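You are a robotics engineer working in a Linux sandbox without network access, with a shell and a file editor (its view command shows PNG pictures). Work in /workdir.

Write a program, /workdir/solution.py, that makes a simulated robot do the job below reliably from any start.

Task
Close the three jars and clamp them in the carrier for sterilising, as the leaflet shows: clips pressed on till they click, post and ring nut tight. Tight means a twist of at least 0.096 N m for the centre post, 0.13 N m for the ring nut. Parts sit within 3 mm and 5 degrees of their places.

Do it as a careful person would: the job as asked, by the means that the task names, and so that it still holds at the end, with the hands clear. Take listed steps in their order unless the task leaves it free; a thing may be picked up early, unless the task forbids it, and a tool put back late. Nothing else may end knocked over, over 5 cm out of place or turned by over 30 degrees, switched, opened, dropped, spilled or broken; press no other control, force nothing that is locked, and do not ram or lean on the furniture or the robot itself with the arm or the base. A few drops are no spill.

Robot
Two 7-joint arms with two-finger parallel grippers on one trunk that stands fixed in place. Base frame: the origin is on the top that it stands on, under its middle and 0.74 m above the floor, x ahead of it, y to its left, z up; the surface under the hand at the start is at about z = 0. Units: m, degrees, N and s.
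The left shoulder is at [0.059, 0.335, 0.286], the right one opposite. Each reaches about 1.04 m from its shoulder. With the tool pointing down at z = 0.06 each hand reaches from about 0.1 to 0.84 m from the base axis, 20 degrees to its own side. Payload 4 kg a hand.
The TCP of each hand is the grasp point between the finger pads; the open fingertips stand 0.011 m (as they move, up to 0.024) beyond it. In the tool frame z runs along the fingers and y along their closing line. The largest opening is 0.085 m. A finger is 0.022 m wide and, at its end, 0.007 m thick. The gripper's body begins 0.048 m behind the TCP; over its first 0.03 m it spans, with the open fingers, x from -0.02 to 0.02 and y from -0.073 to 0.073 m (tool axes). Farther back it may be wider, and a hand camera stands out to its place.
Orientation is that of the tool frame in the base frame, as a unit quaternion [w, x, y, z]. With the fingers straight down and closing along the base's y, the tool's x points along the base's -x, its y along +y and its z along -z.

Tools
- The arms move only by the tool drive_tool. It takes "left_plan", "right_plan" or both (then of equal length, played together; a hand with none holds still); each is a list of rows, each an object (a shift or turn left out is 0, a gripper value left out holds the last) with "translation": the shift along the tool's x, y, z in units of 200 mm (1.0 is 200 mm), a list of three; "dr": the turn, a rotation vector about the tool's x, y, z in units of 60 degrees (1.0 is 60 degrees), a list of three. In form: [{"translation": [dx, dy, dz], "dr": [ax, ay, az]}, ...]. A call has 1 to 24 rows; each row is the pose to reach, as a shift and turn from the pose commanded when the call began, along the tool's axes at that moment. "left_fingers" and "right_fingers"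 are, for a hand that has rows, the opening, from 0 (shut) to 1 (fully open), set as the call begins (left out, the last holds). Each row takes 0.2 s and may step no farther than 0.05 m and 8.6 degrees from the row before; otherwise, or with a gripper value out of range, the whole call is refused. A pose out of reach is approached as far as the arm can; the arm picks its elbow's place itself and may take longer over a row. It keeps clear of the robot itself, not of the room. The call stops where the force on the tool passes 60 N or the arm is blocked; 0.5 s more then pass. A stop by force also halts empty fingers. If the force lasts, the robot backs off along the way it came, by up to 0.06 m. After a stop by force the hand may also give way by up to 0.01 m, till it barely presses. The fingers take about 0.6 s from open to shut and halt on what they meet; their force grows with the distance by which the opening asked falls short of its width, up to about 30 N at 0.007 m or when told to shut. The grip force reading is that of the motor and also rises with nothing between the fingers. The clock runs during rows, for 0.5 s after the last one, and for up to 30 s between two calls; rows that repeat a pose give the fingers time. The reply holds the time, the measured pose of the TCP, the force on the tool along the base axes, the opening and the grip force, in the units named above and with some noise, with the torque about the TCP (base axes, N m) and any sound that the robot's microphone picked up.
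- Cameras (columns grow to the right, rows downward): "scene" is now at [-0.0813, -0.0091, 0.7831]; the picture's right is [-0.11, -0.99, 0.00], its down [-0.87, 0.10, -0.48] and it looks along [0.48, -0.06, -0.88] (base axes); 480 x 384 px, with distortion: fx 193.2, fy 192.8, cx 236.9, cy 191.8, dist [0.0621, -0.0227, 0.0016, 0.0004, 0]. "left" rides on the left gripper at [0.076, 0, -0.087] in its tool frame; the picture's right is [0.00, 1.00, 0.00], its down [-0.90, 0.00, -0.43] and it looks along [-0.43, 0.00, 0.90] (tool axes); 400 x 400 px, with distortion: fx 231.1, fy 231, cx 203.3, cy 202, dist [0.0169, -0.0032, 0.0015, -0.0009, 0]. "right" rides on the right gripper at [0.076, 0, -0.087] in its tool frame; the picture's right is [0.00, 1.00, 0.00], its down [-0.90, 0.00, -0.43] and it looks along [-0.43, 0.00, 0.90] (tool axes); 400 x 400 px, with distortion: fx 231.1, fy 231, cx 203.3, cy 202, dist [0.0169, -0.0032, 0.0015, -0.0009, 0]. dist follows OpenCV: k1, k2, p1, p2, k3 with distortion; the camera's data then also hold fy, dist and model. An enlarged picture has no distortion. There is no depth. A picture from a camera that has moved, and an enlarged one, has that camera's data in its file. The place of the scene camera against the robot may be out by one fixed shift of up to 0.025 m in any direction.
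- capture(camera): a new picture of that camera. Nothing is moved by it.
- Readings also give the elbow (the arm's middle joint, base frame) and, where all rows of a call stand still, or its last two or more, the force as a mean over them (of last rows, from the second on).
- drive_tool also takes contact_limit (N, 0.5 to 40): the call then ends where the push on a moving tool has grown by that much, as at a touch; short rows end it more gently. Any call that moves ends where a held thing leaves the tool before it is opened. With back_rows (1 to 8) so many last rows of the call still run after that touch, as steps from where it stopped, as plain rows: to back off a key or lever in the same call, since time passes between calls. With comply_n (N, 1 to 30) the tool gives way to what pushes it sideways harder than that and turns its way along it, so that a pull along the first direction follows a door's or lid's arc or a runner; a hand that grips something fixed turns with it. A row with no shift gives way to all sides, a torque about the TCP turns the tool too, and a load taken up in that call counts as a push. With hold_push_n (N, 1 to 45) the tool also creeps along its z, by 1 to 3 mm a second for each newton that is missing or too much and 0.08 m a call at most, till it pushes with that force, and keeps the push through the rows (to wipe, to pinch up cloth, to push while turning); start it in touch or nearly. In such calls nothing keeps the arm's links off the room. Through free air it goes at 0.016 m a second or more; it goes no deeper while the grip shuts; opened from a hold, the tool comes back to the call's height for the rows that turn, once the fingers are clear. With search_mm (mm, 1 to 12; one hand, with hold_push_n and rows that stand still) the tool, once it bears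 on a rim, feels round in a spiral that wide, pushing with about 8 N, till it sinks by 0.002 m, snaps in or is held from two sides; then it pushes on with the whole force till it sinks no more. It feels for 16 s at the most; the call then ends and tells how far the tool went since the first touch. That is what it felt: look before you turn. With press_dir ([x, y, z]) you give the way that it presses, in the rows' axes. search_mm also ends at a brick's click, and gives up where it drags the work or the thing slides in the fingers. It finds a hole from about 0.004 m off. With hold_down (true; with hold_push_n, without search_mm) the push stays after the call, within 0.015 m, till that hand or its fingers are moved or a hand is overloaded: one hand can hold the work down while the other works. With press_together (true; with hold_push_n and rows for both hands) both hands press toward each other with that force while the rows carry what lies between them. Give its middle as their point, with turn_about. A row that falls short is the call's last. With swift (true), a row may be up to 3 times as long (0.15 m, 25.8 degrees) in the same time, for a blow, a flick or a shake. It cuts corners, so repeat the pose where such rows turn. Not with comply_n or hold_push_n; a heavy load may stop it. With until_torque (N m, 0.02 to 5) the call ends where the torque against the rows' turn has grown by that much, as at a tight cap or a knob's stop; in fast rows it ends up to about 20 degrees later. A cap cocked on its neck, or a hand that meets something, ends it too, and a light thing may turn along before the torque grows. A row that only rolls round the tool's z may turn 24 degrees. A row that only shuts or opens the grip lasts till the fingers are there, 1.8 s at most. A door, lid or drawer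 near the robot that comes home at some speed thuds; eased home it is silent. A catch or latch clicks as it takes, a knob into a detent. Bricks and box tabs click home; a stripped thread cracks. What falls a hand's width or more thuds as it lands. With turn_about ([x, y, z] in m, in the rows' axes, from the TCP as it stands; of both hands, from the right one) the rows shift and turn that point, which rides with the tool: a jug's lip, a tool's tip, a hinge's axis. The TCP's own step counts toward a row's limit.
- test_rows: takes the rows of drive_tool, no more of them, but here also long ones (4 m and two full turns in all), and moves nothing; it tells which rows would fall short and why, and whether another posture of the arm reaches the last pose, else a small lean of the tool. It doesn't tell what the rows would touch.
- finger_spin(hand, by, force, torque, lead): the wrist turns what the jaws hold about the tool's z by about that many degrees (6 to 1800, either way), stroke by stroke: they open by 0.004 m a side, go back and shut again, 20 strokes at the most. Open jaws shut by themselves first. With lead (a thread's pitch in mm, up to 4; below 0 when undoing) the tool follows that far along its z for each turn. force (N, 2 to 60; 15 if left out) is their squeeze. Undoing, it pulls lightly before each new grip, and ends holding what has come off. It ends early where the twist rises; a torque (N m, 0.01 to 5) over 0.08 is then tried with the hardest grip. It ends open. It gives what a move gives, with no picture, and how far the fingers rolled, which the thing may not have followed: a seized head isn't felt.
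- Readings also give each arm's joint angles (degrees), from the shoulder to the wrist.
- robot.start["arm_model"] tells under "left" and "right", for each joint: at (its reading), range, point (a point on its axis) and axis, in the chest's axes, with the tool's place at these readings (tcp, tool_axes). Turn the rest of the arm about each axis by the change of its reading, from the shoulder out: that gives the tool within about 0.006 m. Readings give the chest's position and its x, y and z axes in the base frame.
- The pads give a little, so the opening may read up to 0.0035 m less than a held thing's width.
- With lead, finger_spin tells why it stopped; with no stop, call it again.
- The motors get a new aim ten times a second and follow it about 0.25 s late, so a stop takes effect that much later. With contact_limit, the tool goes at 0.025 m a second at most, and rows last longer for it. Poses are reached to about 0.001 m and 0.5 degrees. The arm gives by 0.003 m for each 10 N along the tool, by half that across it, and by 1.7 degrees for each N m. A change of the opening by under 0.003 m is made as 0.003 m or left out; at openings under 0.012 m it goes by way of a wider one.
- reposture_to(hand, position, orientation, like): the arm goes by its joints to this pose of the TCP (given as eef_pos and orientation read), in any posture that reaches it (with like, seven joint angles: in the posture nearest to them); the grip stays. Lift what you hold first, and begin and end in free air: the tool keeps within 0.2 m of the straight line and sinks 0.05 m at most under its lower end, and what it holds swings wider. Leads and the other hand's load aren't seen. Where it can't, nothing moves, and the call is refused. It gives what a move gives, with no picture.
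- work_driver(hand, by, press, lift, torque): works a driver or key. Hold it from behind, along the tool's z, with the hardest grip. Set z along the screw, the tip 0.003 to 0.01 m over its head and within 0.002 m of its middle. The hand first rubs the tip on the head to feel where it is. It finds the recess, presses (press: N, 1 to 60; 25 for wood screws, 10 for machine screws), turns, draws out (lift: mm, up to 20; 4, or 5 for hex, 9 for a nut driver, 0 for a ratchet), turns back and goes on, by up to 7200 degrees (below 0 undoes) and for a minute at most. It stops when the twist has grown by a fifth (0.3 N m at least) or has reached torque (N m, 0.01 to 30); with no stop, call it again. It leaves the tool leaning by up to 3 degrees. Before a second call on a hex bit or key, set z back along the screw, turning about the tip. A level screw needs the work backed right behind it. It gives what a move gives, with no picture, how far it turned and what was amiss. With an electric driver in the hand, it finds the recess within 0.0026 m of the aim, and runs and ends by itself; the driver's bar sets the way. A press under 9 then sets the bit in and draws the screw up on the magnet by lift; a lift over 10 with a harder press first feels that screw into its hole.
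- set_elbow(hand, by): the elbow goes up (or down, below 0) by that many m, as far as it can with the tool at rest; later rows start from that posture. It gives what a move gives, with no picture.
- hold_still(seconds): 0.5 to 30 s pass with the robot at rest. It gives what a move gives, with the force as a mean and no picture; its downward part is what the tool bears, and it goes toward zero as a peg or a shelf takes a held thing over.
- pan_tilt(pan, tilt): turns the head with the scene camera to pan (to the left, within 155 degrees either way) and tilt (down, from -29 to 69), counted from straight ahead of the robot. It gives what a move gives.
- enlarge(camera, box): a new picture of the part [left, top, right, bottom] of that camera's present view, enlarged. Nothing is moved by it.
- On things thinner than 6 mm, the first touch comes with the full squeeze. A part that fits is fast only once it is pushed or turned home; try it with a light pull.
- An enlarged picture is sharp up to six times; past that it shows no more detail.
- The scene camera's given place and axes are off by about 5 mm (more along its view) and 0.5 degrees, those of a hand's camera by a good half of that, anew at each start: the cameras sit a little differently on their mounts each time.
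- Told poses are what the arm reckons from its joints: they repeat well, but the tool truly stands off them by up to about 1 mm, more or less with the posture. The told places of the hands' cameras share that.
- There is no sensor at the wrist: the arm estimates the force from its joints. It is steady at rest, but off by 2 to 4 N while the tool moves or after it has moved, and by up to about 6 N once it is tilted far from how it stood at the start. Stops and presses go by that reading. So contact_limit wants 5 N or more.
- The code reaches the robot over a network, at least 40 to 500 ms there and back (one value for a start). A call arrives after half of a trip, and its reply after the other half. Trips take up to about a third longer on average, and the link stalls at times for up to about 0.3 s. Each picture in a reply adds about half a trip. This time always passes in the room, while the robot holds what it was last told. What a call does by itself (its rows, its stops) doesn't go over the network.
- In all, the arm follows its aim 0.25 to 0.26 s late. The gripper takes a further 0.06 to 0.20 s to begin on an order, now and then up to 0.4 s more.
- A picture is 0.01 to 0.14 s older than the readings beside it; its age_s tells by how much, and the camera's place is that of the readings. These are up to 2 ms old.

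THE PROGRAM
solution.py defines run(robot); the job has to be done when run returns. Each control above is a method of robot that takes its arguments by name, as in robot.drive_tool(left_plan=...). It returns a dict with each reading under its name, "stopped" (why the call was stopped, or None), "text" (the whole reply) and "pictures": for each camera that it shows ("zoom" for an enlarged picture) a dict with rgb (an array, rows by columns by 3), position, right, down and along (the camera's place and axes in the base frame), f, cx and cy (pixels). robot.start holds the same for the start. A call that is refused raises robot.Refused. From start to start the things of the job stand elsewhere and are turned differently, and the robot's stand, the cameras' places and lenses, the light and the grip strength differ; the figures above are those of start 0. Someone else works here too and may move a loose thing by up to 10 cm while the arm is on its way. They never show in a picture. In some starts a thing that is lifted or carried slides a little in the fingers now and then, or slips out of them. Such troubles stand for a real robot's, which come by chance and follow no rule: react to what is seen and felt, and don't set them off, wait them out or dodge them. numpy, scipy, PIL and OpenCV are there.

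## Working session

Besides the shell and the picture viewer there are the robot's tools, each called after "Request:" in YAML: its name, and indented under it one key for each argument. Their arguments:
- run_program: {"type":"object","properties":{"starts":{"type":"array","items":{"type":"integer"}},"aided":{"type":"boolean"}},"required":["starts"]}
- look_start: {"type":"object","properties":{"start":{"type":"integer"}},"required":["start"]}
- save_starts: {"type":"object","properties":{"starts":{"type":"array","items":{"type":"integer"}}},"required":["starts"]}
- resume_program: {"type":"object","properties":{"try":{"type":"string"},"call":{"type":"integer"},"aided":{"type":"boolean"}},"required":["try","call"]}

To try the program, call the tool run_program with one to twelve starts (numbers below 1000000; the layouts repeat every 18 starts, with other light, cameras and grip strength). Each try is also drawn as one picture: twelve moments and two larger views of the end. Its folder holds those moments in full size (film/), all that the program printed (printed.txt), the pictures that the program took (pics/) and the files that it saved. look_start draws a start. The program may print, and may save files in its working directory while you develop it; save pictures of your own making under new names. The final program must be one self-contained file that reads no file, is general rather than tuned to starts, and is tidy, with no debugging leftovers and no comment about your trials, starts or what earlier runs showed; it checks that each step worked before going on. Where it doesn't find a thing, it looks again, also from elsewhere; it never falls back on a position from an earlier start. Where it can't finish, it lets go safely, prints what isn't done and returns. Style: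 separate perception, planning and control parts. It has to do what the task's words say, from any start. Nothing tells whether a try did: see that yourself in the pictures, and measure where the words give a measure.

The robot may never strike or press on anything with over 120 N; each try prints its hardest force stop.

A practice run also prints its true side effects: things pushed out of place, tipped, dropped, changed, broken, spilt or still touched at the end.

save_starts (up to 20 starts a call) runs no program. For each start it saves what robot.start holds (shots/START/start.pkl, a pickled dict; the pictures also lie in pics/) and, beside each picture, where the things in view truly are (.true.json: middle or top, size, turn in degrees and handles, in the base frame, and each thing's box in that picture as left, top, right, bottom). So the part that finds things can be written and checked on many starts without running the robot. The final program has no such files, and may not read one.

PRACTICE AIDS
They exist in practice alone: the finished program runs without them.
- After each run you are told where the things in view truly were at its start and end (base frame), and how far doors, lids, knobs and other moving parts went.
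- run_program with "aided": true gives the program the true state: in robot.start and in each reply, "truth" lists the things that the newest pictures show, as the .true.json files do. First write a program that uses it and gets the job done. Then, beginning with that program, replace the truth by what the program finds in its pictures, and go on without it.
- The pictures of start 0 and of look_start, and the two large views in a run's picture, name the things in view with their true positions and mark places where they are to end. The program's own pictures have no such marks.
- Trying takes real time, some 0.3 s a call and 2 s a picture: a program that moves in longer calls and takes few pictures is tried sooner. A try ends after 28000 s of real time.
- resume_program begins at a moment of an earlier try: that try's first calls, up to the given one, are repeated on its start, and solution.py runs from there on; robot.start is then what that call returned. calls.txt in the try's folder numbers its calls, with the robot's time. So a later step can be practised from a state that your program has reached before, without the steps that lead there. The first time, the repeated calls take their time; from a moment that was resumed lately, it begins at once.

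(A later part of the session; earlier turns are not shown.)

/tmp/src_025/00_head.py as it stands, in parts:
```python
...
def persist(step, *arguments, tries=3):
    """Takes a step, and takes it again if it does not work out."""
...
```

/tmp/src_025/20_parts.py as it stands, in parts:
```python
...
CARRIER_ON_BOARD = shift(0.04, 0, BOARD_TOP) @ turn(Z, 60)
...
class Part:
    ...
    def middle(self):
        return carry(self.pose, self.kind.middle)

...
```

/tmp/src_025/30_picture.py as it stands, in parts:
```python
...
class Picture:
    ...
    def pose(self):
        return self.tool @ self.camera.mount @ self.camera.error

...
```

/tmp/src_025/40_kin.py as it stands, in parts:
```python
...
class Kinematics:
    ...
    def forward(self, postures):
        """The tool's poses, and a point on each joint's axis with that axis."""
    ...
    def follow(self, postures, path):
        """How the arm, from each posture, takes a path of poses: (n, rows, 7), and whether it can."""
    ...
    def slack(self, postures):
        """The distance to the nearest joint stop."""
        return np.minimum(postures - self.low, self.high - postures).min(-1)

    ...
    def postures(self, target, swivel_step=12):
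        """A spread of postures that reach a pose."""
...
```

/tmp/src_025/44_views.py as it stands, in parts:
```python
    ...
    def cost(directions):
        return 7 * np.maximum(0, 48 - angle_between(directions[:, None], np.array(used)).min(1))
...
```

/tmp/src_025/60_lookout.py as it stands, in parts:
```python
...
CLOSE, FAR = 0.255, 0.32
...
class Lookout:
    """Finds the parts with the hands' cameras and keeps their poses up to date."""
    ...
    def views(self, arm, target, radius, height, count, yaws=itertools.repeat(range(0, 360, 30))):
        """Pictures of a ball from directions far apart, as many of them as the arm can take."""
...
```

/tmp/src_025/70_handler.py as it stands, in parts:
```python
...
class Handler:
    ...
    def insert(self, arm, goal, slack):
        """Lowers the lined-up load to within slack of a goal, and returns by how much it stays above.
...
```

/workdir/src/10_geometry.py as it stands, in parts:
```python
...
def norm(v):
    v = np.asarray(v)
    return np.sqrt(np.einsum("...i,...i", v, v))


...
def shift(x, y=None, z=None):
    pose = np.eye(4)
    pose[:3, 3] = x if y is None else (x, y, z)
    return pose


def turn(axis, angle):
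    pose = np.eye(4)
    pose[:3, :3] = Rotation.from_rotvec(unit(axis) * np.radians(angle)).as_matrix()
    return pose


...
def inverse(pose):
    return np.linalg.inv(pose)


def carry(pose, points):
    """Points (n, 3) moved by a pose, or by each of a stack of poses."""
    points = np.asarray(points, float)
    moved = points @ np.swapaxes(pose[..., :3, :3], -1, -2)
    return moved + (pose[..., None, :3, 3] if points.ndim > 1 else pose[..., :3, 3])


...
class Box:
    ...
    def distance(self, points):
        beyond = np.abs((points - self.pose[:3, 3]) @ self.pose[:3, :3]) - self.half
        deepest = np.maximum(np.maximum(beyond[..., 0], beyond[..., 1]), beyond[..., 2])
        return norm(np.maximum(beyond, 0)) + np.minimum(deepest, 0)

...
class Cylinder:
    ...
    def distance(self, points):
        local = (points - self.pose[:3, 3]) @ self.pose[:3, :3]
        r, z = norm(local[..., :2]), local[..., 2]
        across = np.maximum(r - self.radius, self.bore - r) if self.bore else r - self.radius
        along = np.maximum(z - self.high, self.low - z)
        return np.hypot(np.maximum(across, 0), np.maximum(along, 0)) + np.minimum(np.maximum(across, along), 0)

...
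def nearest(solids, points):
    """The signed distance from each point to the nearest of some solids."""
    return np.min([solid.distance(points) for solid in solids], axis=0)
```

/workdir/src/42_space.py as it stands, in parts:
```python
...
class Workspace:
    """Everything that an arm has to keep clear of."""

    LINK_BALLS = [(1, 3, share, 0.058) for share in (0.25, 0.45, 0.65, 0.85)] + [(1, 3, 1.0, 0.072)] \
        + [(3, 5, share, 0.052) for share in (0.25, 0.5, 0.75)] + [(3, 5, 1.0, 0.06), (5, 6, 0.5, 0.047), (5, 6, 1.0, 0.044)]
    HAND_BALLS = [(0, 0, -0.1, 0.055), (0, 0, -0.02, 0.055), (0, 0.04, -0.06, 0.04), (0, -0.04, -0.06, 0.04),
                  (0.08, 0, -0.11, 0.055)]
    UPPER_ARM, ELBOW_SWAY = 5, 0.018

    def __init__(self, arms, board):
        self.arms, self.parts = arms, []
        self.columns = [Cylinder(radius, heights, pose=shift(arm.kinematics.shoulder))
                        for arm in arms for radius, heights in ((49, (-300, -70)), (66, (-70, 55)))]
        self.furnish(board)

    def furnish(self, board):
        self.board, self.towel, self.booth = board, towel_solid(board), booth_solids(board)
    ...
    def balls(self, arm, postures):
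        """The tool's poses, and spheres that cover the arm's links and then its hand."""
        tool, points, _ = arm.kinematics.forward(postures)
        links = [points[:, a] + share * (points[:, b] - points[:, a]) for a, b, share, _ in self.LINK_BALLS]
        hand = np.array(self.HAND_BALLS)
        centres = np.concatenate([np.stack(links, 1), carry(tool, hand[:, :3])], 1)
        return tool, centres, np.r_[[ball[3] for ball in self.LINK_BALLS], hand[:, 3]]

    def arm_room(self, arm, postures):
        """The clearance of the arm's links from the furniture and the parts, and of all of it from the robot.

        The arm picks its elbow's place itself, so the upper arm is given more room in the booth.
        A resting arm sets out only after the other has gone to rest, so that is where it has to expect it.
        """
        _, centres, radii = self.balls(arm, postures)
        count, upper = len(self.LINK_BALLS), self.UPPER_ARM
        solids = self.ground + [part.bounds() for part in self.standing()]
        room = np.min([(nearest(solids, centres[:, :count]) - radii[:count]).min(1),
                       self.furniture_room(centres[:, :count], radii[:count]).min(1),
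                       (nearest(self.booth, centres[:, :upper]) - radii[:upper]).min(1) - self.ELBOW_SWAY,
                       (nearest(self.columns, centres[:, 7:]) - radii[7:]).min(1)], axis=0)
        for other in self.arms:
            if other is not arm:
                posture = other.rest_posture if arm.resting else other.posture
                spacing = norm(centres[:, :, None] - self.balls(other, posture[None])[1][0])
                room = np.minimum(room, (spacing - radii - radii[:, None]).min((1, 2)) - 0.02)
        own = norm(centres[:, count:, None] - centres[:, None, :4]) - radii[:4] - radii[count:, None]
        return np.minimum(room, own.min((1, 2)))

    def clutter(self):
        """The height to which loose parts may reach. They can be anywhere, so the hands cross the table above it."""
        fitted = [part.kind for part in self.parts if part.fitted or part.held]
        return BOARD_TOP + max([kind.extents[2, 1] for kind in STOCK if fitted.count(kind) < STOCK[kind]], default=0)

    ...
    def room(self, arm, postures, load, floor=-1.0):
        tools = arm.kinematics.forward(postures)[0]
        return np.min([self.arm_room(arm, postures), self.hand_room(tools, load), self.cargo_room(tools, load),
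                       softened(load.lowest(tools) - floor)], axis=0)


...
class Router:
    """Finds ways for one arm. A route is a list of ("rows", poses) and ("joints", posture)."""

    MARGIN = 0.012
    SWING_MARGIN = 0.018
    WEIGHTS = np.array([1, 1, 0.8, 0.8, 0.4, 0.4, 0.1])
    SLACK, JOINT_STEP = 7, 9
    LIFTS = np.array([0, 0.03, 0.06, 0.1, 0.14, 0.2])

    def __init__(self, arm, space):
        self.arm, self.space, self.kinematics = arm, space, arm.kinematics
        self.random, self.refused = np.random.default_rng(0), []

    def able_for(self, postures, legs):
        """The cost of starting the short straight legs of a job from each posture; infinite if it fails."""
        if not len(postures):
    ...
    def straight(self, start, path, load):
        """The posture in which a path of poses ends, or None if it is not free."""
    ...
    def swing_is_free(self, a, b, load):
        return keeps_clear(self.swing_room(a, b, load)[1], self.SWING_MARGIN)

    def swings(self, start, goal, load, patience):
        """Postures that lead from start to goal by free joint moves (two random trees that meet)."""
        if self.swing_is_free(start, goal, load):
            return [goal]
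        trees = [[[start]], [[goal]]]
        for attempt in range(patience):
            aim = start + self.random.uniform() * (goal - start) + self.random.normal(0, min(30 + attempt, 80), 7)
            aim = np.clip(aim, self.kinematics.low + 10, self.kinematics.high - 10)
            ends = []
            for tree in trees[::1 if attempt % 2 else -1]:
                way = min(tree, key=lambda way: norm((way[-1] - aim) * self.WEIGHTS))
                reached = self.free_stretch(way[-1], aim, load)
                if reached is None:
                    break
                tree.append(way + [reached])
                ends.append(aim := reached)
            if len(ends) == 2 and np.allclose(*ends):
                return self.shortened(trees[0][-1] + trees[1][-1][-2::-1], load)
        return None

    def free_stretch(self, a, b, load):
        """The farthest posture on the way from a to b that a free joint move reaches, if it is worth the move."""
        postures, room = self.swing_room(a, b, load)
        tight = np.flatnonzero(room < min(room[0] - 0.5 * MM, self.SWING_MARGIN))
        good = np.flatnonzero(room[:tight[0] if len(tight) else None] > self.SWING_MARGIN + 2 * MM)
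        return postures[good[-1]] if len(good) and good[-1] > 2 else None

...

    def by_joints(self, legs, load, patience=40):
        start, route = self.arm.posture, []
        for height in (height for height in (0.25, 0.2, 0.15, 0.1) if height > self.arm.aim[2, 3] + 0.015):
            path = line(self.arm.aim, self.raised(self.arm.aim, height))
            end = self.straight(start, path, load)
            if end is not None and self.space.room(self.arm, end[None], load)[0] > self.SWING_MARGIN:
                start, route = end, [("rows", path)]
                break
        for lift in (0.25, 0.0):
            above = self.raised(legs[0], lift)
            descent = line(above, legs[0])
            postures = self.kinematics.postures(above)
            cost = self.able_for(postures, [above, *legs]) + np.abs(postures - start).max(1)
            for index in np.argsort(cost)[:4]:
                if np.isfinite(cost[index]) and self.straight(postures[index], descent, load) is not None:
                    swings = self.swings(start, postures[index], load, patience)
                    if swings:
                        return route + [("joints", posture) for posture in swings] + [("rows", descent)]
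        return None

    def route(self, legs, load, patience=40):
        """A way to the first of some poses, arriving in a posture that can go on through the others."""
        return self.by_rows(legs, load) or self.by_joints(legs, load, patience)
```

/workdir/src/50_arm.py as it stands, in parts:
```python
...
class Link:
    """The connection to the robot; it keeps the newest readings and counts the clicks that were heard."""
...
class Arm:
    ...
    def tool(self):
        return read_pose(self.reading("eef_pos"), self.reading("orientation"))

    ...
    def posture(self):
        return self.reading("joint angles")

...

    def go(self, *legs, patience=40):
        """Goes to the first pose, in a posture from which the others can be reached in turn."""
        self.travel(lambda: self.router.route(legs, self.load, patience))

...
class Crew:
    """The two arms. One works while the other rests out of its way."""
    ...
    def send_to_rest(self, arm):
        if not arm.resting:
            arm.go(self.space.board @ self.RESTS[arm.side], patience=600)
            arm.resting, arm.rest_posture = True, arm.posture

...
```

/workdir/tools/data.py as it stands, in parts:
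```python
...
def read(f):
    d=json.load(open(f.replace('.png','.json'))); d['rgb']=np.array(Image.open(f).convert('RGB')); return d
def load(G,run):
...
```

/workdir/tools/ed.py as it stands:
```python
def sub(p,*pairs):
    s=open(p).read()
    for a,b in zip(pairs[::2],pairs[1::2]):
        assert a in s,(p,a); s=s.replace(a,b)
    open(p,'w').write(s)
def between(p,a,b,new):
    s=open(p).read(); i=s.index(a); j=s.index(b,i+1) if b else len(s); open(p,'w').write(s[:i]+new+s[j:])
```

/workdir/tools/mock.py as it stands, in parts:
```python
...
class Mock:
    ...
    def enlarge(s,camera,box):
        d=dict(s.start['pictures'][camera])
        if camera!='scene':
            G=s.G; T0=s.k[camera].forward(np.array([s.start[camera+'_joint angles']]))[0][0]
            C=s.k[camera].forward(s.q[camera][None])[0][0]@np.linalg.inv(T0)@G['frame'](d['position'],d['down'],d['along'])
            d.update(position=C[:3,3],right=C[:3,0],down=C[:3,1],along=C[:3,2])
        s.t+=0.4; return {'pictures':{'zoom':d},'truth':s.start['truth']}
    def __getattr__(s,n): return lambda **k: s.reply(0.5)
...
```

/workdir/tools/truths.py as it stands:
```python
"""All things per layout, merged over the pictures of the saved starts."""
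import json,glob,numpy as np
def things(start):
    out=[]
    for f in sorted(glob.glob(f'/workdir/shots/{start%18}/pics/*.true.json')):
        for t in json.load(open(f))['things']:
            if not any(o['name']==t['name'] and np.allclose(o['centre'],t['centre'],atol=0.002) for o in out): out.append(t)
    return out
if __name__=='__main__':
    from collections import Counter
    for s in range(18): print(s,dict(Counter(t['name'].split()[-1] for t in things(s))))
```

```bash
cd /workdir/tools; export OMP_NUM_THREADS=1; cat > startcheck.py <<'E'
"""The survey's motions for all saved starts with the kinematic mock."""
from plancheck import *
np.set_printoptions(precision=0,suppress=True,linewidth=200)
import truths
if os.environ.get('SWAY'): Workspace.ELBOW_SWAY=float(os.environ['SWAY'])
starts=[int(a) for a in sys.argv[1:]] or sorted(int(s) for s in os.listdir('/workdir/shots'))
for s in starts:
    m=mock.Mock(s,G); c=[t for t in truths.things(s) if 'base' in t['name'] or 'carrier' in t['name']][0]
    board=shift(c['centre'][0],c['centre'][1],0)@turn(Z,(c['yaw']+30)%60-30 if 0 else 0)@inverse(shift(*CARRIER_ON_BOARD[:2,3],0))
    crew=Crew(Link(m),board); lo=Lookout(crew); sp=crew.space; t=time.time(); out=[]
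    r0=[sp.arm_room(a,a.posture[None])[0]*1e3 for a in crew.arms]
    arms=sorted(crew.arms,key=lambda arm:norm(arm.tool[:2,3]-lo.carrier.pose[:2,3]))
    try:
        out.append(len(lo.views(arms[0],lo.carrier.pose[:3,3],0.16,FAR,2))); lo.carrier.lost=False
        for arm in arms:
            persist(crew.call_on,arm)
            out.append(len(lo.views(arm,lo.carrier.middle(),0.105,CLOSE,4,[[arm.sign*y+c for c in(0,30,-30)] for y in(0,90,180,270)])))
            out.append(sum(len(lo.views(arm,carry(sp.board,(x,arm.sign*y,0.015)),0.15,FAR,1,[range(0,360,90)])) for x,y in lo.TILES))
    except Setback as e: out.append(str(e))
    print(s,np.array(r0),out,'cpu %.0f sim %.0f calls %d'%(time.time()-t,m.t,m.calls),flush=True)
E
(python startcheck.py 0 1 2 3 4 5 6 7 8 9 10 11 12 13 14 15 16 17 22 > /tmp/a.txt &) ; time python startcheck.py 36 37 38 39 40 41 42 43 44 45 46 47 48 49 50 51 52 53 57 > /tmp/b.txt; sleep 10; cat /tmp/a.txt /tmp/b.txt
```

```text
Traceback (most recent call last):
  File "/workdir/tools/startcheck.py", line 14, in <module>
    out.append(len(lo.views(arms[0],lo.carrier.pose[:3,3],0.16,FAR,2))); lo.carrier.lost=False
                   ~~~~~~~~^^^^^^^^^^^^^^^^^^^^^^^^^^^^^^^^^^^^^^^^^^
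  File "/workdir/src/60_lookout.py", line 64, in views
    pictures.append(arm.view(target, radius, height, direction_cost=apart_from(used), yaws=choice))
                    ~~~~~~~~^^^^^^^^^^^^^^^^^^^^^^^^^^^^^^^^^^^^^^^^^^^^^^^^^^^^^^^^^^^^^^^^^^^^^^
  File "/workdir/src/50_arm.py", line 176, in view
    return self.shoot(target, radius)
           ~~~~~~~~~~^^^^^^^^^^^^^^^^
  File "/workdir/src/50_arm.py", line 168, in shoot
    reply = self.link.call("enlarge", camera=self.side, box=self.camera.window(self.tool, target, radius))
  File "/workdir/src/50_arm.py", line 22, in call
    self.clicks += "snap" in reply["text"]
                             ~~~~~^^^^^^^^
KeyError: 'text'
Traceback (most recent call last):
  File "/workdir/tools/startcheck.py", line 14, in <module>
    out.append(len(lo.views(arms[0],lo.carrier.pose[:3,3],0.16,FAR,2))); lo.carrier.lost=False
                   ~~~~~~~~^^^^^^^^^^^^^^^^^^^^^^^^^^^^^^^^^^^^^^^^^^
  File "/workdir/src/60_lookout.py", line 64, in views
    pictures.append(arm.view(target, radius, height, direction_cost=apart_from(used), yaws=choice))
                    ~~~~~~~~^^^^^^^^^^^^^^^^^^^^^^^^^^^^^^^^^^^^^^^^^^^^^^^^^^^^^^^^^^^^^^^^^^^^^^
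  File "/workdir/src/50_arm.py", line 176, in view
    return self.shoot(target, radius)
           ~~~~~~~~~~^^^^^^^^^^^^^^^^
  File "/workdir/src/50_arm.py", line 168, in shoot
    reply = self.link.call("enlarge", camera=self.side, box=self.camera.window(self.tool, target, radius))
  File "/workdir/src/50_arm.py", line 22, in call
    self.clicks += "snap" in reply["text"]
                             ~~~~~^^^^^^^^
KeyError: 'text'

real	0m1.170s
user	0m0.857s
sys	0m0.099s
```

```bash
cd /workdir/tools; export OMP_NUM_THREADS=1; sed -i "s/return {'pictures':{'zoom':d},/return {'text':'','pictures':{'zoom':d},/" mock.py
(python startcheck.py 0 1 2 3 4 5 6 7 8 9 10 11 12 13 14 15 16 17 22 > /tmp/a.txt 2>&1 &) ; time python startcheck.py 36 37 38 39 40 41 42 43 44 45 46 47 48 49 50 51 52 53 57 > /tmp/b.txt 2>&1; sleep 15; cat /tmp/a.txt /tmp/b.txt
```

```text
0 [187. 161.] [2, 4, 6, 'there is no free way for the right arm'] cpu 6 sim 55 calls 30
1 [190. 179.] [2, 4, 6, 'there is no free way for the right arm'] cpu 6 sim 55 calls 30
2 [181. 164.] [2, 4, 6, 'there is no free way for the right arm'] cpu 6 sim 56 calls 31
3 [195.   8.] [2, 4, 6, 4, 6] cpu 22 sim 148 calls 77
4 [174. 174.] [2, 4, 6, 'there is no free way for the right arm'] cpu 7 sim 56 calls 31
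5 [169. 169.] [2, 4, 6, 'there is no free way for the right arm'] cpu 7 sim 55 calls 30
6 [204. 159.] [2, 4, 6, 'there is no free way for the right arm'] cpu 8 sim 56 calls 30
7 [175. 145.] [2, 4, 6, 'there is no free way for the right arm'] cpu 7 sim 56 calls 31
8 [192. 197.] [2, 4, 6, 'there is no free way for the right arm'] cpu 8 sim 57 calls 29
9 [192. 164.] [2, 4, 6, 'there is no free way for the right arm'] cpu 8 sim 56 calls 30
10 [175. 191.] [2, 4, 6, 'there is no free way for the right arm'] cpu 6 sim 58 calls 33
11 [209. 200.] [2, 4, 6, 'there is no free way for the right arm'] cpu 8 sim 56 calls 30
12 [132. 132.] [2, 4, 6, 'there is no free way for the right arm'] cpu 6 sim 57 calls 32
13 [169. 169.] [2, 4, 6, 'there is no free way for the right arm'] cpu 6 sim 56 calls 30
14 [138. -11.] [2, 4, 6, 4, 6] cpu 9 sim 119 calls 68
15 [188. 142.] [2, 4, 6, 'there is no free way for the right arm'] cpu 7 sim 55 calls 31
16 [193. 150.] [2, 4, 6, 'there is no free way for the right arm'] cpu 6 sim 54 calls 30
17 [191. 156.] [2, 4, 6, 'there is no free way for the right arm'] cpu 6 sim 55 calls 30
22 [221.  -5.] [2, 'there is no free way for the right arm'] cpu 2 sim 8 calls 4
36 [196. 162.] [2, 4, 6, 'there is no free way for the right arm'] cpu 6 sim 55 calls 30
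37 [162. 154.] [2, 4, 6, 'there is no free way for the right arm'] cpu 6 sim 58 calls 33
38 [174. 168.] [2, 4, 6, 'there is no free way for the right arm'] cpu 6 sim 56 calls 29
39 [198.  43.] [2, 4, 6, 4, 6] cpu 8 sim 113 calls 58
40 [181. 160.] [2, 4, 6, 'there is no free way for the right arm'] cpu 7 sim 55 calls 31
41 [183. 178.] [2, 4, 6, 'there is no free way for the right arm'] cpu 7 sim 55 calls 31
42 [162. 162.] [2, 4, 6, 'there is no free way for the right arm'] cpu 6 sim 56 calls 29
43 [174. 156.] [2, 4, 6, 'there is no free way for the right arm'] cpu 7 sim 55 calls 31
44 [147. 147.] [2, 4, 6, 'there is no free way for the right arm'] cpu 6 sim 55 calls 30
45 [108. 108.] [2, 4, 6, 'there is no free way for the right arm'] cpu 8 sim 54 calls 29
46 [178. 156.] [2, 4, 6, 'there is no free way for the right arm'] cpu 6 sim 56 calls 29
47 [190. 157.] [2, 4, 6, 'there is no free way for the right arm'] cpu 6 sim 54 calls 30
48 [186. 152.] [2, 4, 6, 'there is no free way for the right arm'] cpu 6 sim 55 calls 30
49 [149. 149.] [2, 4, 6, 'there is no free way for the right arm'] cpu 6 sim 58 calls 32
50 [167.  54.] [2, 4, 6, 4, 6] cpu 8 sim 109 calls 63
51 [119. 119.] [2, 4, 6, 'there is no free way for the right arm'] cpu 7 sim 56 calls 31
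52 [127. 127.] [2, 4, 6, 'there is no free way for the right arm'] cpu 6 sim 57 calls 29
53 [174. 167.] [2, 4, 6, 'there is no free way for the right arm'] cpu 6 sim 55 calls 30
57 [117.   6.] [2, 4, 6, 4, 6] cpu 27 sim 152 calls 73
real	2m25.735s
user	2m22.878s
sys	0m0.197s
```

```bash
cd /workdir/tools; export OMP_NUM_THREADS=1; cat > t2.py <<'E'
from plancheck import *
np.set_printoptions(precision=0,suppress=True,linewidth=200)
import truths
for s in (0,1):
    m=mock.Mock(s,G); c=[t for t in truths.things(s) if 'base' in t['name'] or 'carrier' in t['name']][0]
    board=shift(c['centre'][0],c['centre'][1],0)@inverse(shift(*CARRIER_ON_BOARD[:2,3],0))
    crew=Crew(Link(m),board); sp=crew.space; arm=crew.arms[1]; print(board[:3,3]*1e3, carry(inverse(board),arm.kinematics.shoulder)*1e3)
    P=arm.kinematics.postures(board@crew.RESTS['right'])
    for q in P:
        _,cc,r=sp.balls(arm,q[None]); cc=cc[0]
        o=sorted((round((b.distance(cc[:11])-r[:11]).min()*1e3),'f%d/b%d'%(i,(b.distance(cc[:11])-r[:11]).argmin())) for i,b in enumerate(sp.furniture))
        print(q,arm.kinematics.slack(q).round(),sp.arm_room(arm,q[None])*1e3,o[:2])
E
python t2.py; python - <<'E'
import pickle,glob
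for f in sorted(glob.glob('/workdir/runs/02[35]_*'))[:20]:
    S=pickle.load(open(sorted(glob.glob(f+'/state*.pkl'))[-1],'rb')); print(f[-8:],(S['board'][:2,3]*1e3).round(),S['arms'][1]['rest'].round())
E
```

```text
[ 589. -204.    0.] [-529. -131.  286.]
[ 588. -203.    0.] [-528. -132.  286.]
3_start1 [365. -56.] [ 12.  24.  21.  52.  -9. 105.   5.]
_start10 [365. -55.] [ -3.  24.  -9.  52.   4. 104.  -4.]
3_start2 [364. -55.] [  8.  24.  13.  52.  -6. 104.   2.]
3_start3 [ 365. -107.] [  6.  24.  20.  52.  -8. 105.  10.]
3_start4 [315. -55.] [ 38.  21.  59.  65. -18. 104.  15.]
3_start5 [315. -55.] [ 11.  16.  13.  64.  -4. 101.   1.]
3_start6 [365. -55.] [ 25.  26.  46.  53. -19. 107.  12.]
3_start7 [315. -55.] [ 27.  18.  39.  64. -11. 102.   8.]
3_start8 [365. -55.] [  9.  24.  14.  52.  -6. 105.   3.]
_start54 [365. -55.] [ 16.  25.  28.  52. -12. 106.   7.]
_start55 [365. -55.] [ 12.  24.  20.  52.  -8. 105.   4.]
_start61 [315. -55.] [ 11.  16.  14.  64.  -4. 101.   2.]
_start63 [365. -55.] [ 14.  24.  23.  52. -10. 105.   6.]
_start65 [365. -55.] [  7.  24.  10.  52.  -4. 105.   1.]
_start66 [365. -54.] [  7.  24.  11.  52.  -4. 105.   1.]
_start67 [364. -55.] [ 30.  30.  61.  53. -27. 109.  18.]
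_start68 [365. -55.] [  6.  24.   9.  52.  -4. 104.   1.]
_start69 [315. -55.] [-140.  -29. -102.   62.  -30.  109.   26.]
_start70 [365. -55.] [  8.  24.  14.  52.  -6. 104.   3.]
_start71 [365. -55.] [ 15.  24.  26.  53. -11. 105.   6.]
```

```bash
cd /workdir/tools; export OMP_NUM_THREADS=1; python - <<'E'
import truths
for t in truths.things(0): print(t['name'],t['centre'])
E
grep -n "CARRIER_ON_BOARD" ../src/20_parts.py
```

```text
little coulis jar [0.247, 0.106, 0.05]
rubber seal [0.269, 0.235, 0.019]
glass lid [0.235, -0.237, 0.018]
little coulis jar [0.371, 0.096, 0.05]
rubber seal [0.365, 0.235, 0.019]
glass lid [0.365, -0.24, 0.018]
little coulis jar [0.47, 0.152, 0.05]
rubber seal [0.461, 0.235, 0.019]
glass lid [0.461, -0.24, 0.018]
three-armed holder [0.278, -0.13, 0.018]
spring clip [0.274, -0.329, 0.017]
spring clip [0.228, -0.355, 0.017]
spring clip [0.453, -0.319, 0.017]
centre post [0.255, 0.015, 0.072]
ring nut [0.212, -0.008, 0.014]
jar carrier leaflet [0.629, -0.204, 0.133]
37:CARRIER_ON_BOARD = shift(0.04, 0, BOARD_TOP) @ turn(Z, 60)
```

```bash
cd /workdir/tools; export OMP_NUM_THREADS=1; python - <<'E'
from ed import *
for f in ('startcheck.py','t2.py'):
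    s=open(f).read(); import re
    s=re.sub(r"board=shift\(c\['centre'\]\[0\].*", "board=shift(c['centre'][0]-0.264,c['centre'][1]+0.149,0)",s); open(f,'w').write(s)
E
python t2.py | head -30
(python startcheck.py 0 1 2 3 4 5 6 7 8 9 10 11 12 13 14 15 16 17 22 > /tmp/a.txt 2>&1 &) ; time python startcheck.py 36 37 38 39 40 41 42 43 44 45 46 47 48 49 50 51 52 53 57 > /tmp/b.txt 2>&1; sleep 15; cat /tmp/a.txt /tmp/b.txt
```

```text
[365. -55.   0.] [-305. -280.  286.]
[-26.  38. -76.  50.  41. 113. -27.] 4.0 [-99.] [(-81, 'f3/b4'), (-42, 'f4/b2')]
[-24.  34. -63.  50.  32. 110. -22.] 7.0 [-79.] [(-61, 'f3/b4'), (-29, 'f4/b2')]
[-20.  30. -48.  50.  23. 107. -17.] 10.0 [-54.] [(-36, 'f3/b4'), (-23, 'f4/b3')]
[-13.  27. -30.  51.  14. 106. -11.] 11.0 [-30.] [(-12, 'f4/b4'), (-7, 'f3/b4')]
[ -4.  24. -10.  51.   4. 105.  -5.] 12.0 [-5.] [(13, 'f4/b4'), (25, 'f3/b4')]
[  7.  24.  11.  52.  -4. 105.   1.] 12.0 [26.] [(44, 'f4/b4'), (57, 'f3/b4')]
[ 17.  25.  31.  52. -13. 106.   7.] 11.0 [41.] [(59, 'f4/b0'), (68, 'f3/b8')]
[ 25.  27.  49.  53. -21. 107.  13.] 10.0 [47.] [(65, 'f4/b0'), (68, 'f3/b8')]
[ 31.  31.  64.  53. -29. 110.  19.] 7.0 [52.] [(68, 'f3/b8'), (70, 'f4/b0')]
[ 34.  35.  78.  53. -38. 113.  24.] 4.0 [56.] [(68, 'f3/b8'), (74, 'f4/b0')]
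[ -26.   38.  -76.   50. -140. -113.  152.] 4.0 [-99.] [(-81, 'f3/b4'), (-42, 'f4/b2')]
[ -24.   34.  -63.   50. -148. -110.  158.] 7.0 [-79.] [(-61, 'f3/b4'), (-29, 'f4/b2')]
[ -20.   30.  -48.   50. -157. -107.  163.] 10.0 [-54.] [(-36, 'f3/b4'), (-23, 'f4/b3')]
[ -13.   27.  -30.   51. -166. -106.  169.] 6.0 [-30.] [(-12, 'f4/b4'), (-7, 'f3/b4')]
[  17.   25.   31.   52.  167. -106. -173.] 2.0 [41.] [(59, 'f4/b0'), (68, 'f3/b8')]
[  26.   27.   49.   53.  159. -107. -167.] 8.0 [47.] [(65, 'f4/b0'), (68, 'f3/b8')]
[  31.   31.   64.   53.  151. -110. -161.] 7.0 [52.] [(68, 'f3/b8'), (70, 'f4/b0')]
[  34.   35.   78.   53.  142. -114. -156.] 3.0 [57.] [(68, 'f3/b8'), (75, 'f4/b0')]
[148. -42.  90.  53.  48. 116. -31.] 1.0 [-100.] [(-82, 'f3/b4'), (-42, 'f4/b2')]
[149. -37. 102.  53.  39. 112. -26.] 5.0 [-94.] [(-76, 'f3/b4'), (-36, 'f4/b2')]
[151. -32. 116.  53.  31. 109. -20.] 8.0 [-71.] [(-53, 'f3/b4'), (-27, 'f4/b3')]
[156. -28. 132.  53.  22. 106. -14.] 11.0 [-42.] [(-24, 'f3/b4'), (-21, 'f4/b4')]
[164. -25. 150.  52.  13. 105.  -8.] 11.0 [-20.] [(-2, 'f4/b4'), (7, 'f3/b4')]
[174. -24. 170.  52.   4. 104.  -2.] 1.0 [10.] [(28, 'f4/b4'), (40, 'f3/b4')]
[-166.  -26. -149.   51.  -13.  106.   10.] 9.0 [52.] [(68, 'f3/b8'), (70, 'f4/b0')]
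[-158.  -29. -132.   50.  -22.  108.   16.] 9.0 [57.] [(68, 'f3/b8'), (75, 'f4/b0')]
[-154.  -32. -116.   50.  -31.  111.   21.] 6.0 [62.] [(68, 'f3/b8'), (80, 'f4/b0')]
[-151.  -36. -103.   50.  -39.  115.   26.] 2.0 [65.] [(68, 'f3/b8'), (83, 'f4/b0')]
[ 148.  -42.   90.   53. -132. -116.  148.] 1.0 [-101.] [(-83, 'f3/b4'), (-42, 'f4/b2')]
0 [187. -21.] [2, 4, 6, 4, 6] cpu 11 sim 96 calls 57
1 [190.  -4.] [2, 4, 6, 4, 6] cpu 14 sim 104 calls 62
2 [181.  11.] [2, 4, 6, 4, 6] cpu 11 sim 125 calls 69
3 [-14. -41.] [2, 'there is no free way for the right arm'] cpu 4 sim 18 calls 11
4 [174.  -5.] [2, 4, 5, 4, 6] cpu 10 sim 125 calls 72
5 [169.   2.] [2, 4, 6, 4, 6] cpu 14 sim 149 calls 83
6 [196.  76.] [2, 4, 6, 4, 6] cpu 11 sim 107 calls 59
7 [175.   4.] [2, 4, 6, 4, 6] cpu 8 sim 126 calls 72
8 [185.  77.] [2, 4, 6, 4, 6] cpu 10 sim 110 calls 61
9 [188.  76.] [2, 4, 6, 4, 6] cpu 10 sim 110 calls 62
10 [170.   9.] [2, 4, 6, 4, 6] cpu 10 sim 131 calls 74
11 [150.  51.] [2, 4, 6, 4, 6] cpu 11 sim 129 calls 74
12 [132.   6.] [2, 4, 6, 4, 6] cpu 11 sim 129 calls 72
13 [169.   8.] [2, 4, 6, 4, 6] cpu 10 sim 131 calls 73
14 [-19. -85.] [2, 'there is no free way for the right arm'] cpu 4 sim 20 calls 11
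15 [171.  12.] [2, 4, 6, 4, 6] cpu 8 sim 127 calls 73
16 [191. -14.] [2, 4, 6, 4, 6] cpu 15 sim 136 calls 71
17 [185. -21.] [2, 4, 6, 4, 6] cpu 15 sim 127 calls 71
36 [160. -13.] [2, 4, 6, 4, 6] cpu 10 sim 93 calls 56
37 [162. -15.] [2, 4, 6, 4, 6] cpu 8 sim 114 calls 67
38 [174.  16.] [2, 4, 6, 4, 6] cpu 9 sim 125 calls 71
39 [-22. -67.] [2, 'there is no free way for the right arm'] cpu 4 sim 13 calls 5
40 [179.  -1.] [2, 4, 6, 4, 6] cpu 9 sim 128 calls 74
41 [180.  15.] [2, 4, 6, 4, 6] cpu 10 sim 130 calls 74
42 [162.   6.] [2, 4, 6, 4, 6] cpu 10 sim 124 calls 74
43 [166.   7.] [2, 4, 6, 4, 6] cpu 11 sim 152 calls 85
44 [147.   4.] [2, 4, 6, 4, 6] cpu 9 sim 125 calls 69
45 [108.  -5.] [2, 4, 6, 4, 6] cpu 19 sim 130 calls 74
46 [178.   6.] [2, 4, 6, 4, 6] cpu 9 sim 126 calls 70
47 [181. -10.] [2, 4, 6, 4, 6] cpu 21 sim 158 calls 89
48 [186.   5.] [2, 4, 6, 4, 6] cpu 14 sim 142 calls 76
49 [149.  12.] [2, 4, 6, 4, 6] cpu 10 sim 127 calls 70
50 [-19. -77.] [2, 'there is no free way for the right arm'] cpu 4 sim 22 calls 13
51 [119.   8.] [2, 4, 6, 4, 6] cpu 10 sim 120 calls 68
52 [127.   7.] [2, 4, 6, 4, 6] cpu 12 sim 136 calls 73
53 [174. -15.] [2, 4, 6, 4, 6] cpu 10 sim 96 calls 57
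57 [-107.  -50.] [2, 'there is no free way for the right arm'] cpu 2 sim 14 calls 5
real	3m11.856s
user	3m8.313s
sys	0m0.124s
```

```bash
cd /workdir/tools; export OMP_NUM_THREADS=1; python - <<'E'
import pickle,glob
B={}
for f in sorted(glob.glob('/workdir/runs/02[35]_*')):
    S=pickle.load(open(sorted(glob.glob(f+'/state*.pkl'))[-1],'rb')); B[int(f.split('start')[1])%18]=S['board']
pickle.dump(B,open('/workdir/tools/boards.pkl','wb')); print({k:(v[:2,3]*1e3).round().tolist() for k,v in sorted(B.items())})
import re
s=open('startcheck.py').read(); s=re.sub(r"board=shift\(c\['centre'\]\[0\].*", "board=pickle.load(open('/workdir/tools/boards.pkl','rb'))[s%18]",s); open('startcheck.py','w').write(s)
E
(python startcheck.py 3 14 22 > /tmp/a.txt 2>&1 &) ; time python startcheck.py 39 50 57 > /tmp/b.txt 2>&1; sleep 15; cat /tmp/a.txt /tmp/b.txt
```

```text
{0: [365.0, -55.0], 1: [365.0, -55.0], 2: [364.0, -55.0], 3: [365.0, -107.0], 4: [315.0, -55.0], 5: [315.0, -55.0], 6: [365.0, -55.0], 7: [315.0, -55.0], 8: [365.0, -55.0], 9: [365.0, -55.0], 10: [365.0, -55.0], 11: [365.0, -55.0], 12: [365.0, -54.0], 13: [364.0, -55.0], 14: [365.0, -55.0], 15: [315.0, -55.0], 16: [365.0, -55.0], 17: [365.0, -55.0]}
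3 [195.   8.] [2, 'there is no free way for the right arm'] cpu 124 sim 6 calls 4
14 [138. -10.] [2, 4, 6, 4, 6] cpu 9 sim 118 calls 66
22 [101.   5.] [2, 'there is no free way for the right arm'] cpu 128 sim 20 calls 12
39 [198.  45.] [2, 4, 6, 4, 6] cpu 13 sim 113 calls 58
50 [167.  53.] [2, 4, 6, 4, 6] cpu 14 sim 111 calls 64
57 [116.   6.] [2, 4, 6, 4, 6] cpu 107 sim 188 calls 84
real	2m15.232s
user	1m40.293s
sys	0m0.168s
```

```bash
cd /workdir/tools; export OMP_NUM_THREADS=1; cat > t3.py <<'E'
from plancheck import *
np.set_printoptions(precision=0,suppress=True,linewidth=200)
Workspace.ELBOW_SWAY=float(os.environ['SWAY'])
for s in map(int,sys.argv[1:]):
    m=mock.Mock(s,G); board=pickle.load(open('/workdir/tools/boards.pkl','rb'))[s%18]
    crew=Crew(Link(m),board); sp=crew.space; arm=crew.arms[1]; t=time.time()
    crew.send_to_rest(crew.arms[0]); print(s,'start',arm.posture,carry(inverse(board),arm.tool[:3,3])*1e3)
    route=arm.router.route([board@crew.RESTS['right']],arm.load,600); print('cpu %.0f'%(time.time()-t))
    q=arm.posture
    for how,w in route or []:
        Q=np.linspace(q,w,20) if how=='joints' else arm.kinematics.follow(q[None],w)[0][0]; q=Q[-1]
        _,cc,r=sp.balls(arm,Q)
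        o=sorted((round((b.distance(cc[:,:11])-r[:11]).min()*1e3),'f%d/b%d'%(i,(b.distance(cc[:,:11])-r[:11]).min(0).argmin())) for i,b in enumerate(sp.furniture))
        print('  ',how,q,carry(inverse(board),arm.kinematics.forward(q[None])[0][0,:3,3])*1e3,o[:3])
E
(SWAY=0 python t3.py 3 22 > /tmp/a.txt 2>&1 &) ; SWAY=0 python t3.py 57 > /tmp/b.txt 2>&1; sleep 20; cat /tmp/a.txt /tmp/b.txt
```

```text
3 start [ 68. -54.  64. 104.  48. 102. 175.] [-122. -509.  299.]
cpu 3
   joints [ 36. -55.  63. 113.  58.  71. 172.] [-172. -630.  306.] [(29, 'f3/b8'), (33, 'f4/b8'), (51, 'f5/b8')]
   joints [-18. -67.  43. 112.  32.  58. 136.] [-381. -567.  464.] [(41, 'f5/b8'), (56, 'f6/b8'), (67, 'f4/b8')]
   joints [-26. -71.  10.  99.  22.  83. 111.] [-365. -376.  577.] [(48, 'f5/b8'), (57, 'f6/b8'), (88, 'f1/b4')]
   joints [ -7. -30. -13.  97.  -0.  93.  98.] [-125. -184.  474.] [(88, 'f1/b4'), (91, 'f2/b8'), (99, 'f4/b10')]
   joints [ 19.  27.  49.  52. -21. 107.  20.] [ 170. -260.  440.] [(32, 'f3/b8'), (57, 'f5/b8'), (62, 'f4/b6')]
   rows [ 19.  27.  49.  52. -21. 107.  20.] [ 170. -260.  440.] [(68, 'f3/b8'), (96, 'f9/b8'), (108, 'f4/b0')]
22 start [-104.   45.  -96.  110.   46.   81.  175.] [ -30. -530.  229.]
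cpu 16
   joints [-164.   38.   30.   73. -131.  106.  -10.] [-820. -549.  665.] [(17, 'f4/b0'), (22, 'f5/b4'), (24, 'f3/b0')]
   joints [-158.  -40.   -4.  125.   30.   71.  126.] [-464. -218.  397.] [(21, 'f5/b4'), (38, 'f4/b8'), (49, 'f3/b8')]
   joints [-123.  -94.  -15.   94.   39.  102.  110.] [-257.  -50.  544.] [(21, 'f4/b8'), (36, 'f3/b8'), (58, 'f5/b8')]
   joints [-128.  -47. -138.   49.   12.  106.   39.] [ 215. -113.  353.] [(22, 'f7/b8'), (105, 'f4/b0'), (113, 'f1/b10')]
   joints [-147.  -23. -120.   62.  -21.  105.   19.] [ 170. -260.  440.] [(61, 'f7/b8'), (68, 'f3/b8'), (70, 'f4/b0')]
   rows [-147.  -23. -120.   62.  -21.  105.   19.] [ 170. -260.  440.] [(68, 'f3/b8'), (70, 'f4/b0'), (96, 'f9/b8')]
57 start [ -96.   45.  -74.   88.   44.   80. -160.] [ -53. -615.  229.]
cpu 33
```

```bash
cd /workdir; cat > /tmp/e.py <<'E'
import sys; sys.path.insert(0,'/workdir/tools')
from ed import *
p='src/42_space.py'
sub(p,"    UPPER_ARM, ELBOW_SWAY = 5, 0.018\n","    SWAYS = np.array([0.018 * share for start, _, share, _ in LINK_BALLS if start == 1])\n",
"len(self.LINK_BALLS), self.UPPER_ARM","len(self.LINK_BALLS), len(self.SWAYS)",
"(nearest(self.booth, centres[:, :upper]) - radii[:upper]).min(1) - self.ELBOW_SWAY,","(nearest(self.booth, centres[:, :upper]) - radii[:upper] - self.SWAYS).min(1),",
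'''    def swings(self, start, goal, load, patience):
        """Postures that lead from start to goal by free joint moves (two random trees that meet)."""
        if self.swing_is_free(start, goal, load):
            return [goal]
        trees = [[[start]], [[goal]]]
        for attempt in range(patience):
            aim = start + self.random.uniform() * (goal - start) + self.random.normal(0, min(30 + attempt, 80), 7)
''','''    def swings(self, start, goals, load, patience):
        """Postures that lead from start to one of some goals by free joint moves (two random trees that meet)."""
        for goal in goals:
            if self.swing_is_free(start, goal, load):
                return [goal]
        trees = [[[start]], [[goal] for goal in goals]]
        for attempt, goal in zip(range(patience), itertools.cycle(goals)):
            aim = start + self.random.uniform() * (goal - start) + self.random.normal(0, min(30 + attempt, 80), 7)
''',
'''            for index in np.argsort(cost)[:4]:
                if np.isfinite(cost[index]) and self.straight(postures[index], descent, load) is not None:
                    swings = self.swings(start, postures[index], load, patience)
                    if swings:
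                        return route + [("joints", posture) for posture in swings] + [("rows", descent)]
''','''            goals = [postures[index] for index in np.argsort(cost)[:4]
                     if np.isfinite(cost[index]) and self.straight(postures[index], descent, load) is not None]
            if swings := self.swings(start, goals, load, patience):
                return route + [("joints", posture) for posture in swings] + [("rows", descent)]
''',
"def by_joints(self, legs, load, patience=40)","def by_joints(self, legs, load, patience=PATIENCE)",
"def route(self, legs, load, patience=40)","def route(self, legs, load, patience)",
"    SLACK, JOINT_STEP = 7, 9\n","    SLACK, JOINT_STEP, PATIENCE = 7, 9, 150\n")
sub('src/50_arm.py',"def go(self, *legs, patience=40)","def go(self, *legs, patience=Router.PATIENCE)","patience=600","patience=4000")
E
python /tmp/e.py; cd tools; export OMP_NUM_THREADS=1; cat > t3.py <<'E'
from plancheck import *
np.set_printoptions(precision=0,suppress=True,linewidth=200)
for s in map(int,sys.argv[1:]):
  out=[]
  for seed in range(4):
    m=mock.Mock(s,G); board=pickle.load(open('/workdir/tools/boards.pkl','rb'))[s%18]
    crew=Crew(Link(m),board); sp=crew.space; arm=crew.arms[1]; t=time.time(); arm.router.random=np.random.default_rng(seed)
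    crew.send_to_rest(crew.arms[0])
    route=arm.router.route([board@crew.RESTS['right']],arm.load,4000); out.append('%s/%.0fs'%(route and len(route),time.time()-t))
  print(s,arm.posture,out,flush=True)
E
(timeout 500 python t3.py 3 22 > /tmp/a.txt 2>&1 &) ; timeout 500 python t3.py 57 > /tmp/b.txt 2>&1; sleep 20; cat /tmp/a.txt /tmp/b.txt
```

```text
3 [ 68. -54.  64. 104.  48. 102. 175.] ['6/2s', '6/2s', '5/2s', '5/2s']
57 [ -96.   45.  -74.   88.   44.   80. -160.] ['11/6s', '10/10s', '12/9s', '7/4s']
```

```bash
sleep 100; cat /tmp/a.txt
```

```text
3 [ 68. -54.  64. 104.  48. 102. 175.] ['6/2s', '6/2s', '5/2s', '5/2s']
```

```bash
pkill -f t3.py; cd /workdir/tools; export OMP_NUM_THREADS=1; cat > t4.py <<'E'
from plancheck import *
np.set_printoptions(precision=0,suppress=True,linewidth=200)
s=22
m=mock.Mock(s,G); board=pickle.load(open('/workdir/tools/boards.pkl','rb'))[s%18]
crew=Crew(Link(m),board); sp=crew.space; arm=crew.arms[1]; crew.send_to_rest(crew.arms[0])
for q in np.linspace(arm.posture,[-164,38,30,73,-131,106,-10],16):
    _,cc,r=sp.balls(arm,q[None]); cc=cc[0]
    o=sorted((round((b.distance(cc[:11])-r[:11]).min()*1e3),'f%d/b%d'%(i,(b.distance(cc[:11])-r[:11]).argmin())) for i,b in enumerate(sp.furniture+[sp.towel]))
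    print(q,sp.room(arm,q[None],arm.load,sp.clutter())*1e3,'elbow',carry(inverse(board),cc[4])*1e3,o[:4])
E
python t4.py
```

```text
[-104.   45.  -96.  110.   46.   81.  175.] [5.] elbow [-339. -558.  586.] [(-48, 'f13/b2'), (17, 'f4/b0'), (24, 'f3/b0'), (85, 'f5/b4')]
[-108.   45.  -88.  107.   34.   82.  163.] [5.] elbow [-357. -549.  588.] [(-40, 'f13/b1'), (22, 'f4/b0'), (29, 'f3/b0'), (78, 'f5/b4')]
[-112.   44.  -79.  105.   22.   84.  151.] [6.] elbow [-374. -539.  591.] [(-35, 'f13/b1'), (27, 'f4/b0'), (34, 'f3/b0'), (70, 'f5/b4')]
[-116.   44.  -71.  103.   11.   86.  138.] [6.] elbow [-390. -529.  593.] [(-28, 'f13/b1'), (31, 'f4/b0'), (39, 'f3/b0'), (62, 'f5/b4')]
[-120.   43.  -63.  100.   -1.   87.  126.] [6.] elbow [-405. -517.  595.] [(-20, 'f13/b1'), (36, 'f4/b0'), (44, 'f3/b0'), (54, 'f5/b4')]
[-124.   43.  -54.   98.  -13.   89.  114.] [7.] elbow [-420. -504.  598.] [(-11, 'f13/b1'), (41, 'f4/b0'), (46, 'f5/b4'), (48, 'f3/b0')]
[-128.   42.  -46.   95.  -25.   91.  101.] [8.] elbow [-433. -491.  600.] [(-3, 'f13/b1'), (39, 'f5/b4'), (45, 'f4/b0'), (53, 'f3/b0')]
[-132.   42.  -37.   93.  -37.   92.   89.] [9.] elbow [-446. -477.  601.] [(6, 'f13/b1'), (34, 'f5/b4'), (50, 'f4/b0'), (58, 'f3/b0')]
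[-136.   41.  -29.   90.  -48.   94.   76.] [12.] elbow [-458. -462.  603.] [(14, 'f13/b1'), (30, 'f5/b4'), (54, 'f4/b0'), (62, 'f3/b0')]
[-140.   41.  -21.   88.  -60.   96.   64.] [10.] elbow [-469. -446.  605.] [(23, 'f13/b1'), (28, 'f5/b4'), (58, 'f4/b0'), (67, 'f3/b0')]
[-144.   40.  -12.   85.  -72.   98.   52.] [8.] elbow [-478. -430.  607.] [(26, 'f5/b4'), (31, 'f13/b1'), (62, 'f4/b0'), (71, 'f3/b0')]
[-148.   40.   -4.   83.  -84.   99.   39.] [6.] elbow [-487. -413.  609.] [(24, 'f5/b4'), (40, 'f13/b1'), (66, 'f4/b0'), (66, 'f6/b4')]
[-152.   39.    5.   80.  -96.  101.   27.] [5.] elbow [-494. -396.  610.] [(23, 'f5/b4'), (48, 'f13/b1'), (61, 'f6/b4'), (70, 'f4/b0')]
[-156.   39.   13.   78. -107.  103.   15.] [7.] elbow [-500. -378.  612.] [(25, 'f5/b4'), (56, 'f13/b1'), (59, 'f6/b4'), (73, 'f4/b0')]
[-160.   38.   22.   75. -119.  104.    2.] [12.] elbow [-504. -359.  614.] [(30, 'f5/b4'), (60, 'f6/b4'), (64, 'f13/b1'), (77, 'f4/b0')]
[-164.   38.   30.   73. -131.  106.  -10.] [20.] elbow [-508. -341.  616.] [(38, 'f5/b4'), (66, 'f6/b4'), (72, 'f13/b1'), (80, 'f4/b0')]
```

View /workdir/shots/22/pics/000_scene.png

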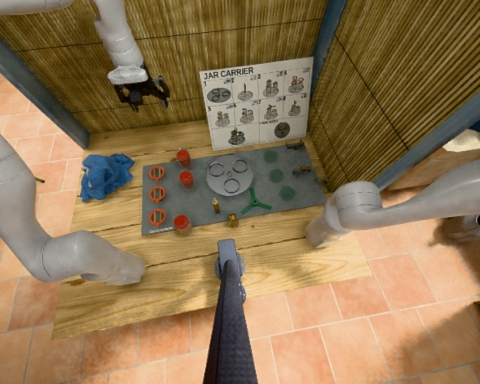

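```bash
cd /workdir/tools; export OMP_NUM_THREADS=1; cat > t4.py <<'E'
from plancheck import *
np.set_printoptions(precision=0,suppress=True,linewidth=200)
s=22
m=mock.Mock(s,G); board=pickle.load(open('/workdir/tools/boards.pkl','rb'))[s%18]
crew=Crew(Link(m),board); sp=crew.space; arm=crew.arms[1]; crew.send_to_rest(crew.arms[0]); R=arm.router
_s=R.swings
def sw(start,goals,load,patience):
    print('swings',start,sp.room(arm,start[None],load,sp.clutter())*1e3,len(goals),[g.round() for g in goals]); t=time.time()
    n=0
    for i in range(200):
        aim=np.clip(start+R.random.normal(0,80,7),R.kinematics.low+10,R.kinematics.high-10); r=R.free_stretch(start,aim,load)
        if r is not None: n+=1; n<8 and print('   ',r)
    print('first stretches',n,time.time()-t)
    r=_s(start,goals,load,500); print(r and len(r),time.time()-t); return r
R.swings=sw
R.route([board@crew.RESTS['right']],arm.load,4000)
E
python t4.py
```

```text
swings [-104.   45.  -96.  110.   46.   81.  175.] [5.] 4 [array([-156.,  -19., -139.,   62.,  -13.,  103.,   12.]), array([ 38.,  21.,  60.,  65., -19., 104.,  16.]), array([-147.,  -23., -120.,   62.,  -21.,  105.,   19.]), array([ 28.,  18.,  40.,  64., -12., 102.,   9.])]
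    [-136.   67. -113.  130.  132.  102.   32.]
    [-150.   61. -130.   48.  -16.   97.  168.]
    [-144.   91. -117.   64.  123.   78.  156.]
    [-124.   69. -107.  114.   48.   89.  167.]
    [-165.   57.  -79.   56.  138.  -70.  158.]
    [-160.  110. -111.   84.   52.   30.  166.]
    [-165.   97. -165.   66.   49.  -20.  165.]
first stretches 21 0.851290225982666
None 3.6761341094970703
swings [-104.   45.  -96.  110.   46.   81.  175.] [5.] 4 [array([-156.,  -19., -139.,   62.,  -13.,  103.,   12.]), array([ 38.,  21.,  60.,  65., -19., 104.,  16.]), array([-147.,  -23., -120.,   62.,  -21.,  105.,   19.]), array([ 28.,  18.,  40.,  64., -12., 102.,   9.])]
    [-148.   96. -118.   39.  123.   32.  124.]
    [-150.   48.   74.  129.  135.   32.  168.]
    [-125.  102.  -93.   32.  -60.  102.  167.]
    [-165.   41.  -40.  134.  165.   96.  103.]
    [-130.   95. -165.  123.  152.   98.   -4.]
    [-137.   44. -115.   54.  -11.   96.  169.]
    [-165.  115. -124.   64.   69.  -76.  165.]
first stretches 19 0.9067847728729248
None 3.5160090923309326
```

```bash
cd /workdir; ls runs/025_start61 runs/025_start61/film; sed -n 836,840p runs/025_start61/calls.txt | cut -c1-200; python - <<'E'
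from PIL import Image
import glob
f=sorted(glob.glob('/workdir/runs/025_start61/film/*'))
print([Image.open(x).size for x in f])
E
```

```text
runs/025_start61:
calls.txt
film
film.png
log.txt
moves.pkl
o
p
pics
printed.txt
solution.py
state1016.pkl
state1139.pkl
state357.pkl
state389.pkl
state418.pkl
state449.pkl
state475.pkl
state515.pkl
state593.pkl
state638.pkl
state670.pkl
state698.pkl
state723.pkl
state781.pkl
state892.pkl
state991.pkl

runs/025_start61/film:
00_0s.png
01_41s.png
02_89s.png
03_148s.png
04_268s.png
05_414s.png
06_760s.png
07_938s.png
08_1153s.png
09_1419s.png
10_1757s.png
11_2086s.png
836 1484.5 s reposture_to
837 1486.5 s drive_tool
838 1487.8 s hold_still
839 1488.0 s enlarge
840 1489.9 s drive_tool
[(640, 400), (640, 400), (640, 400), (640, 400), (640, 400), (640, 400), (640, 400), (640, 400), (640, 400), (640, 400), (640, 400), (640, 400)]
```

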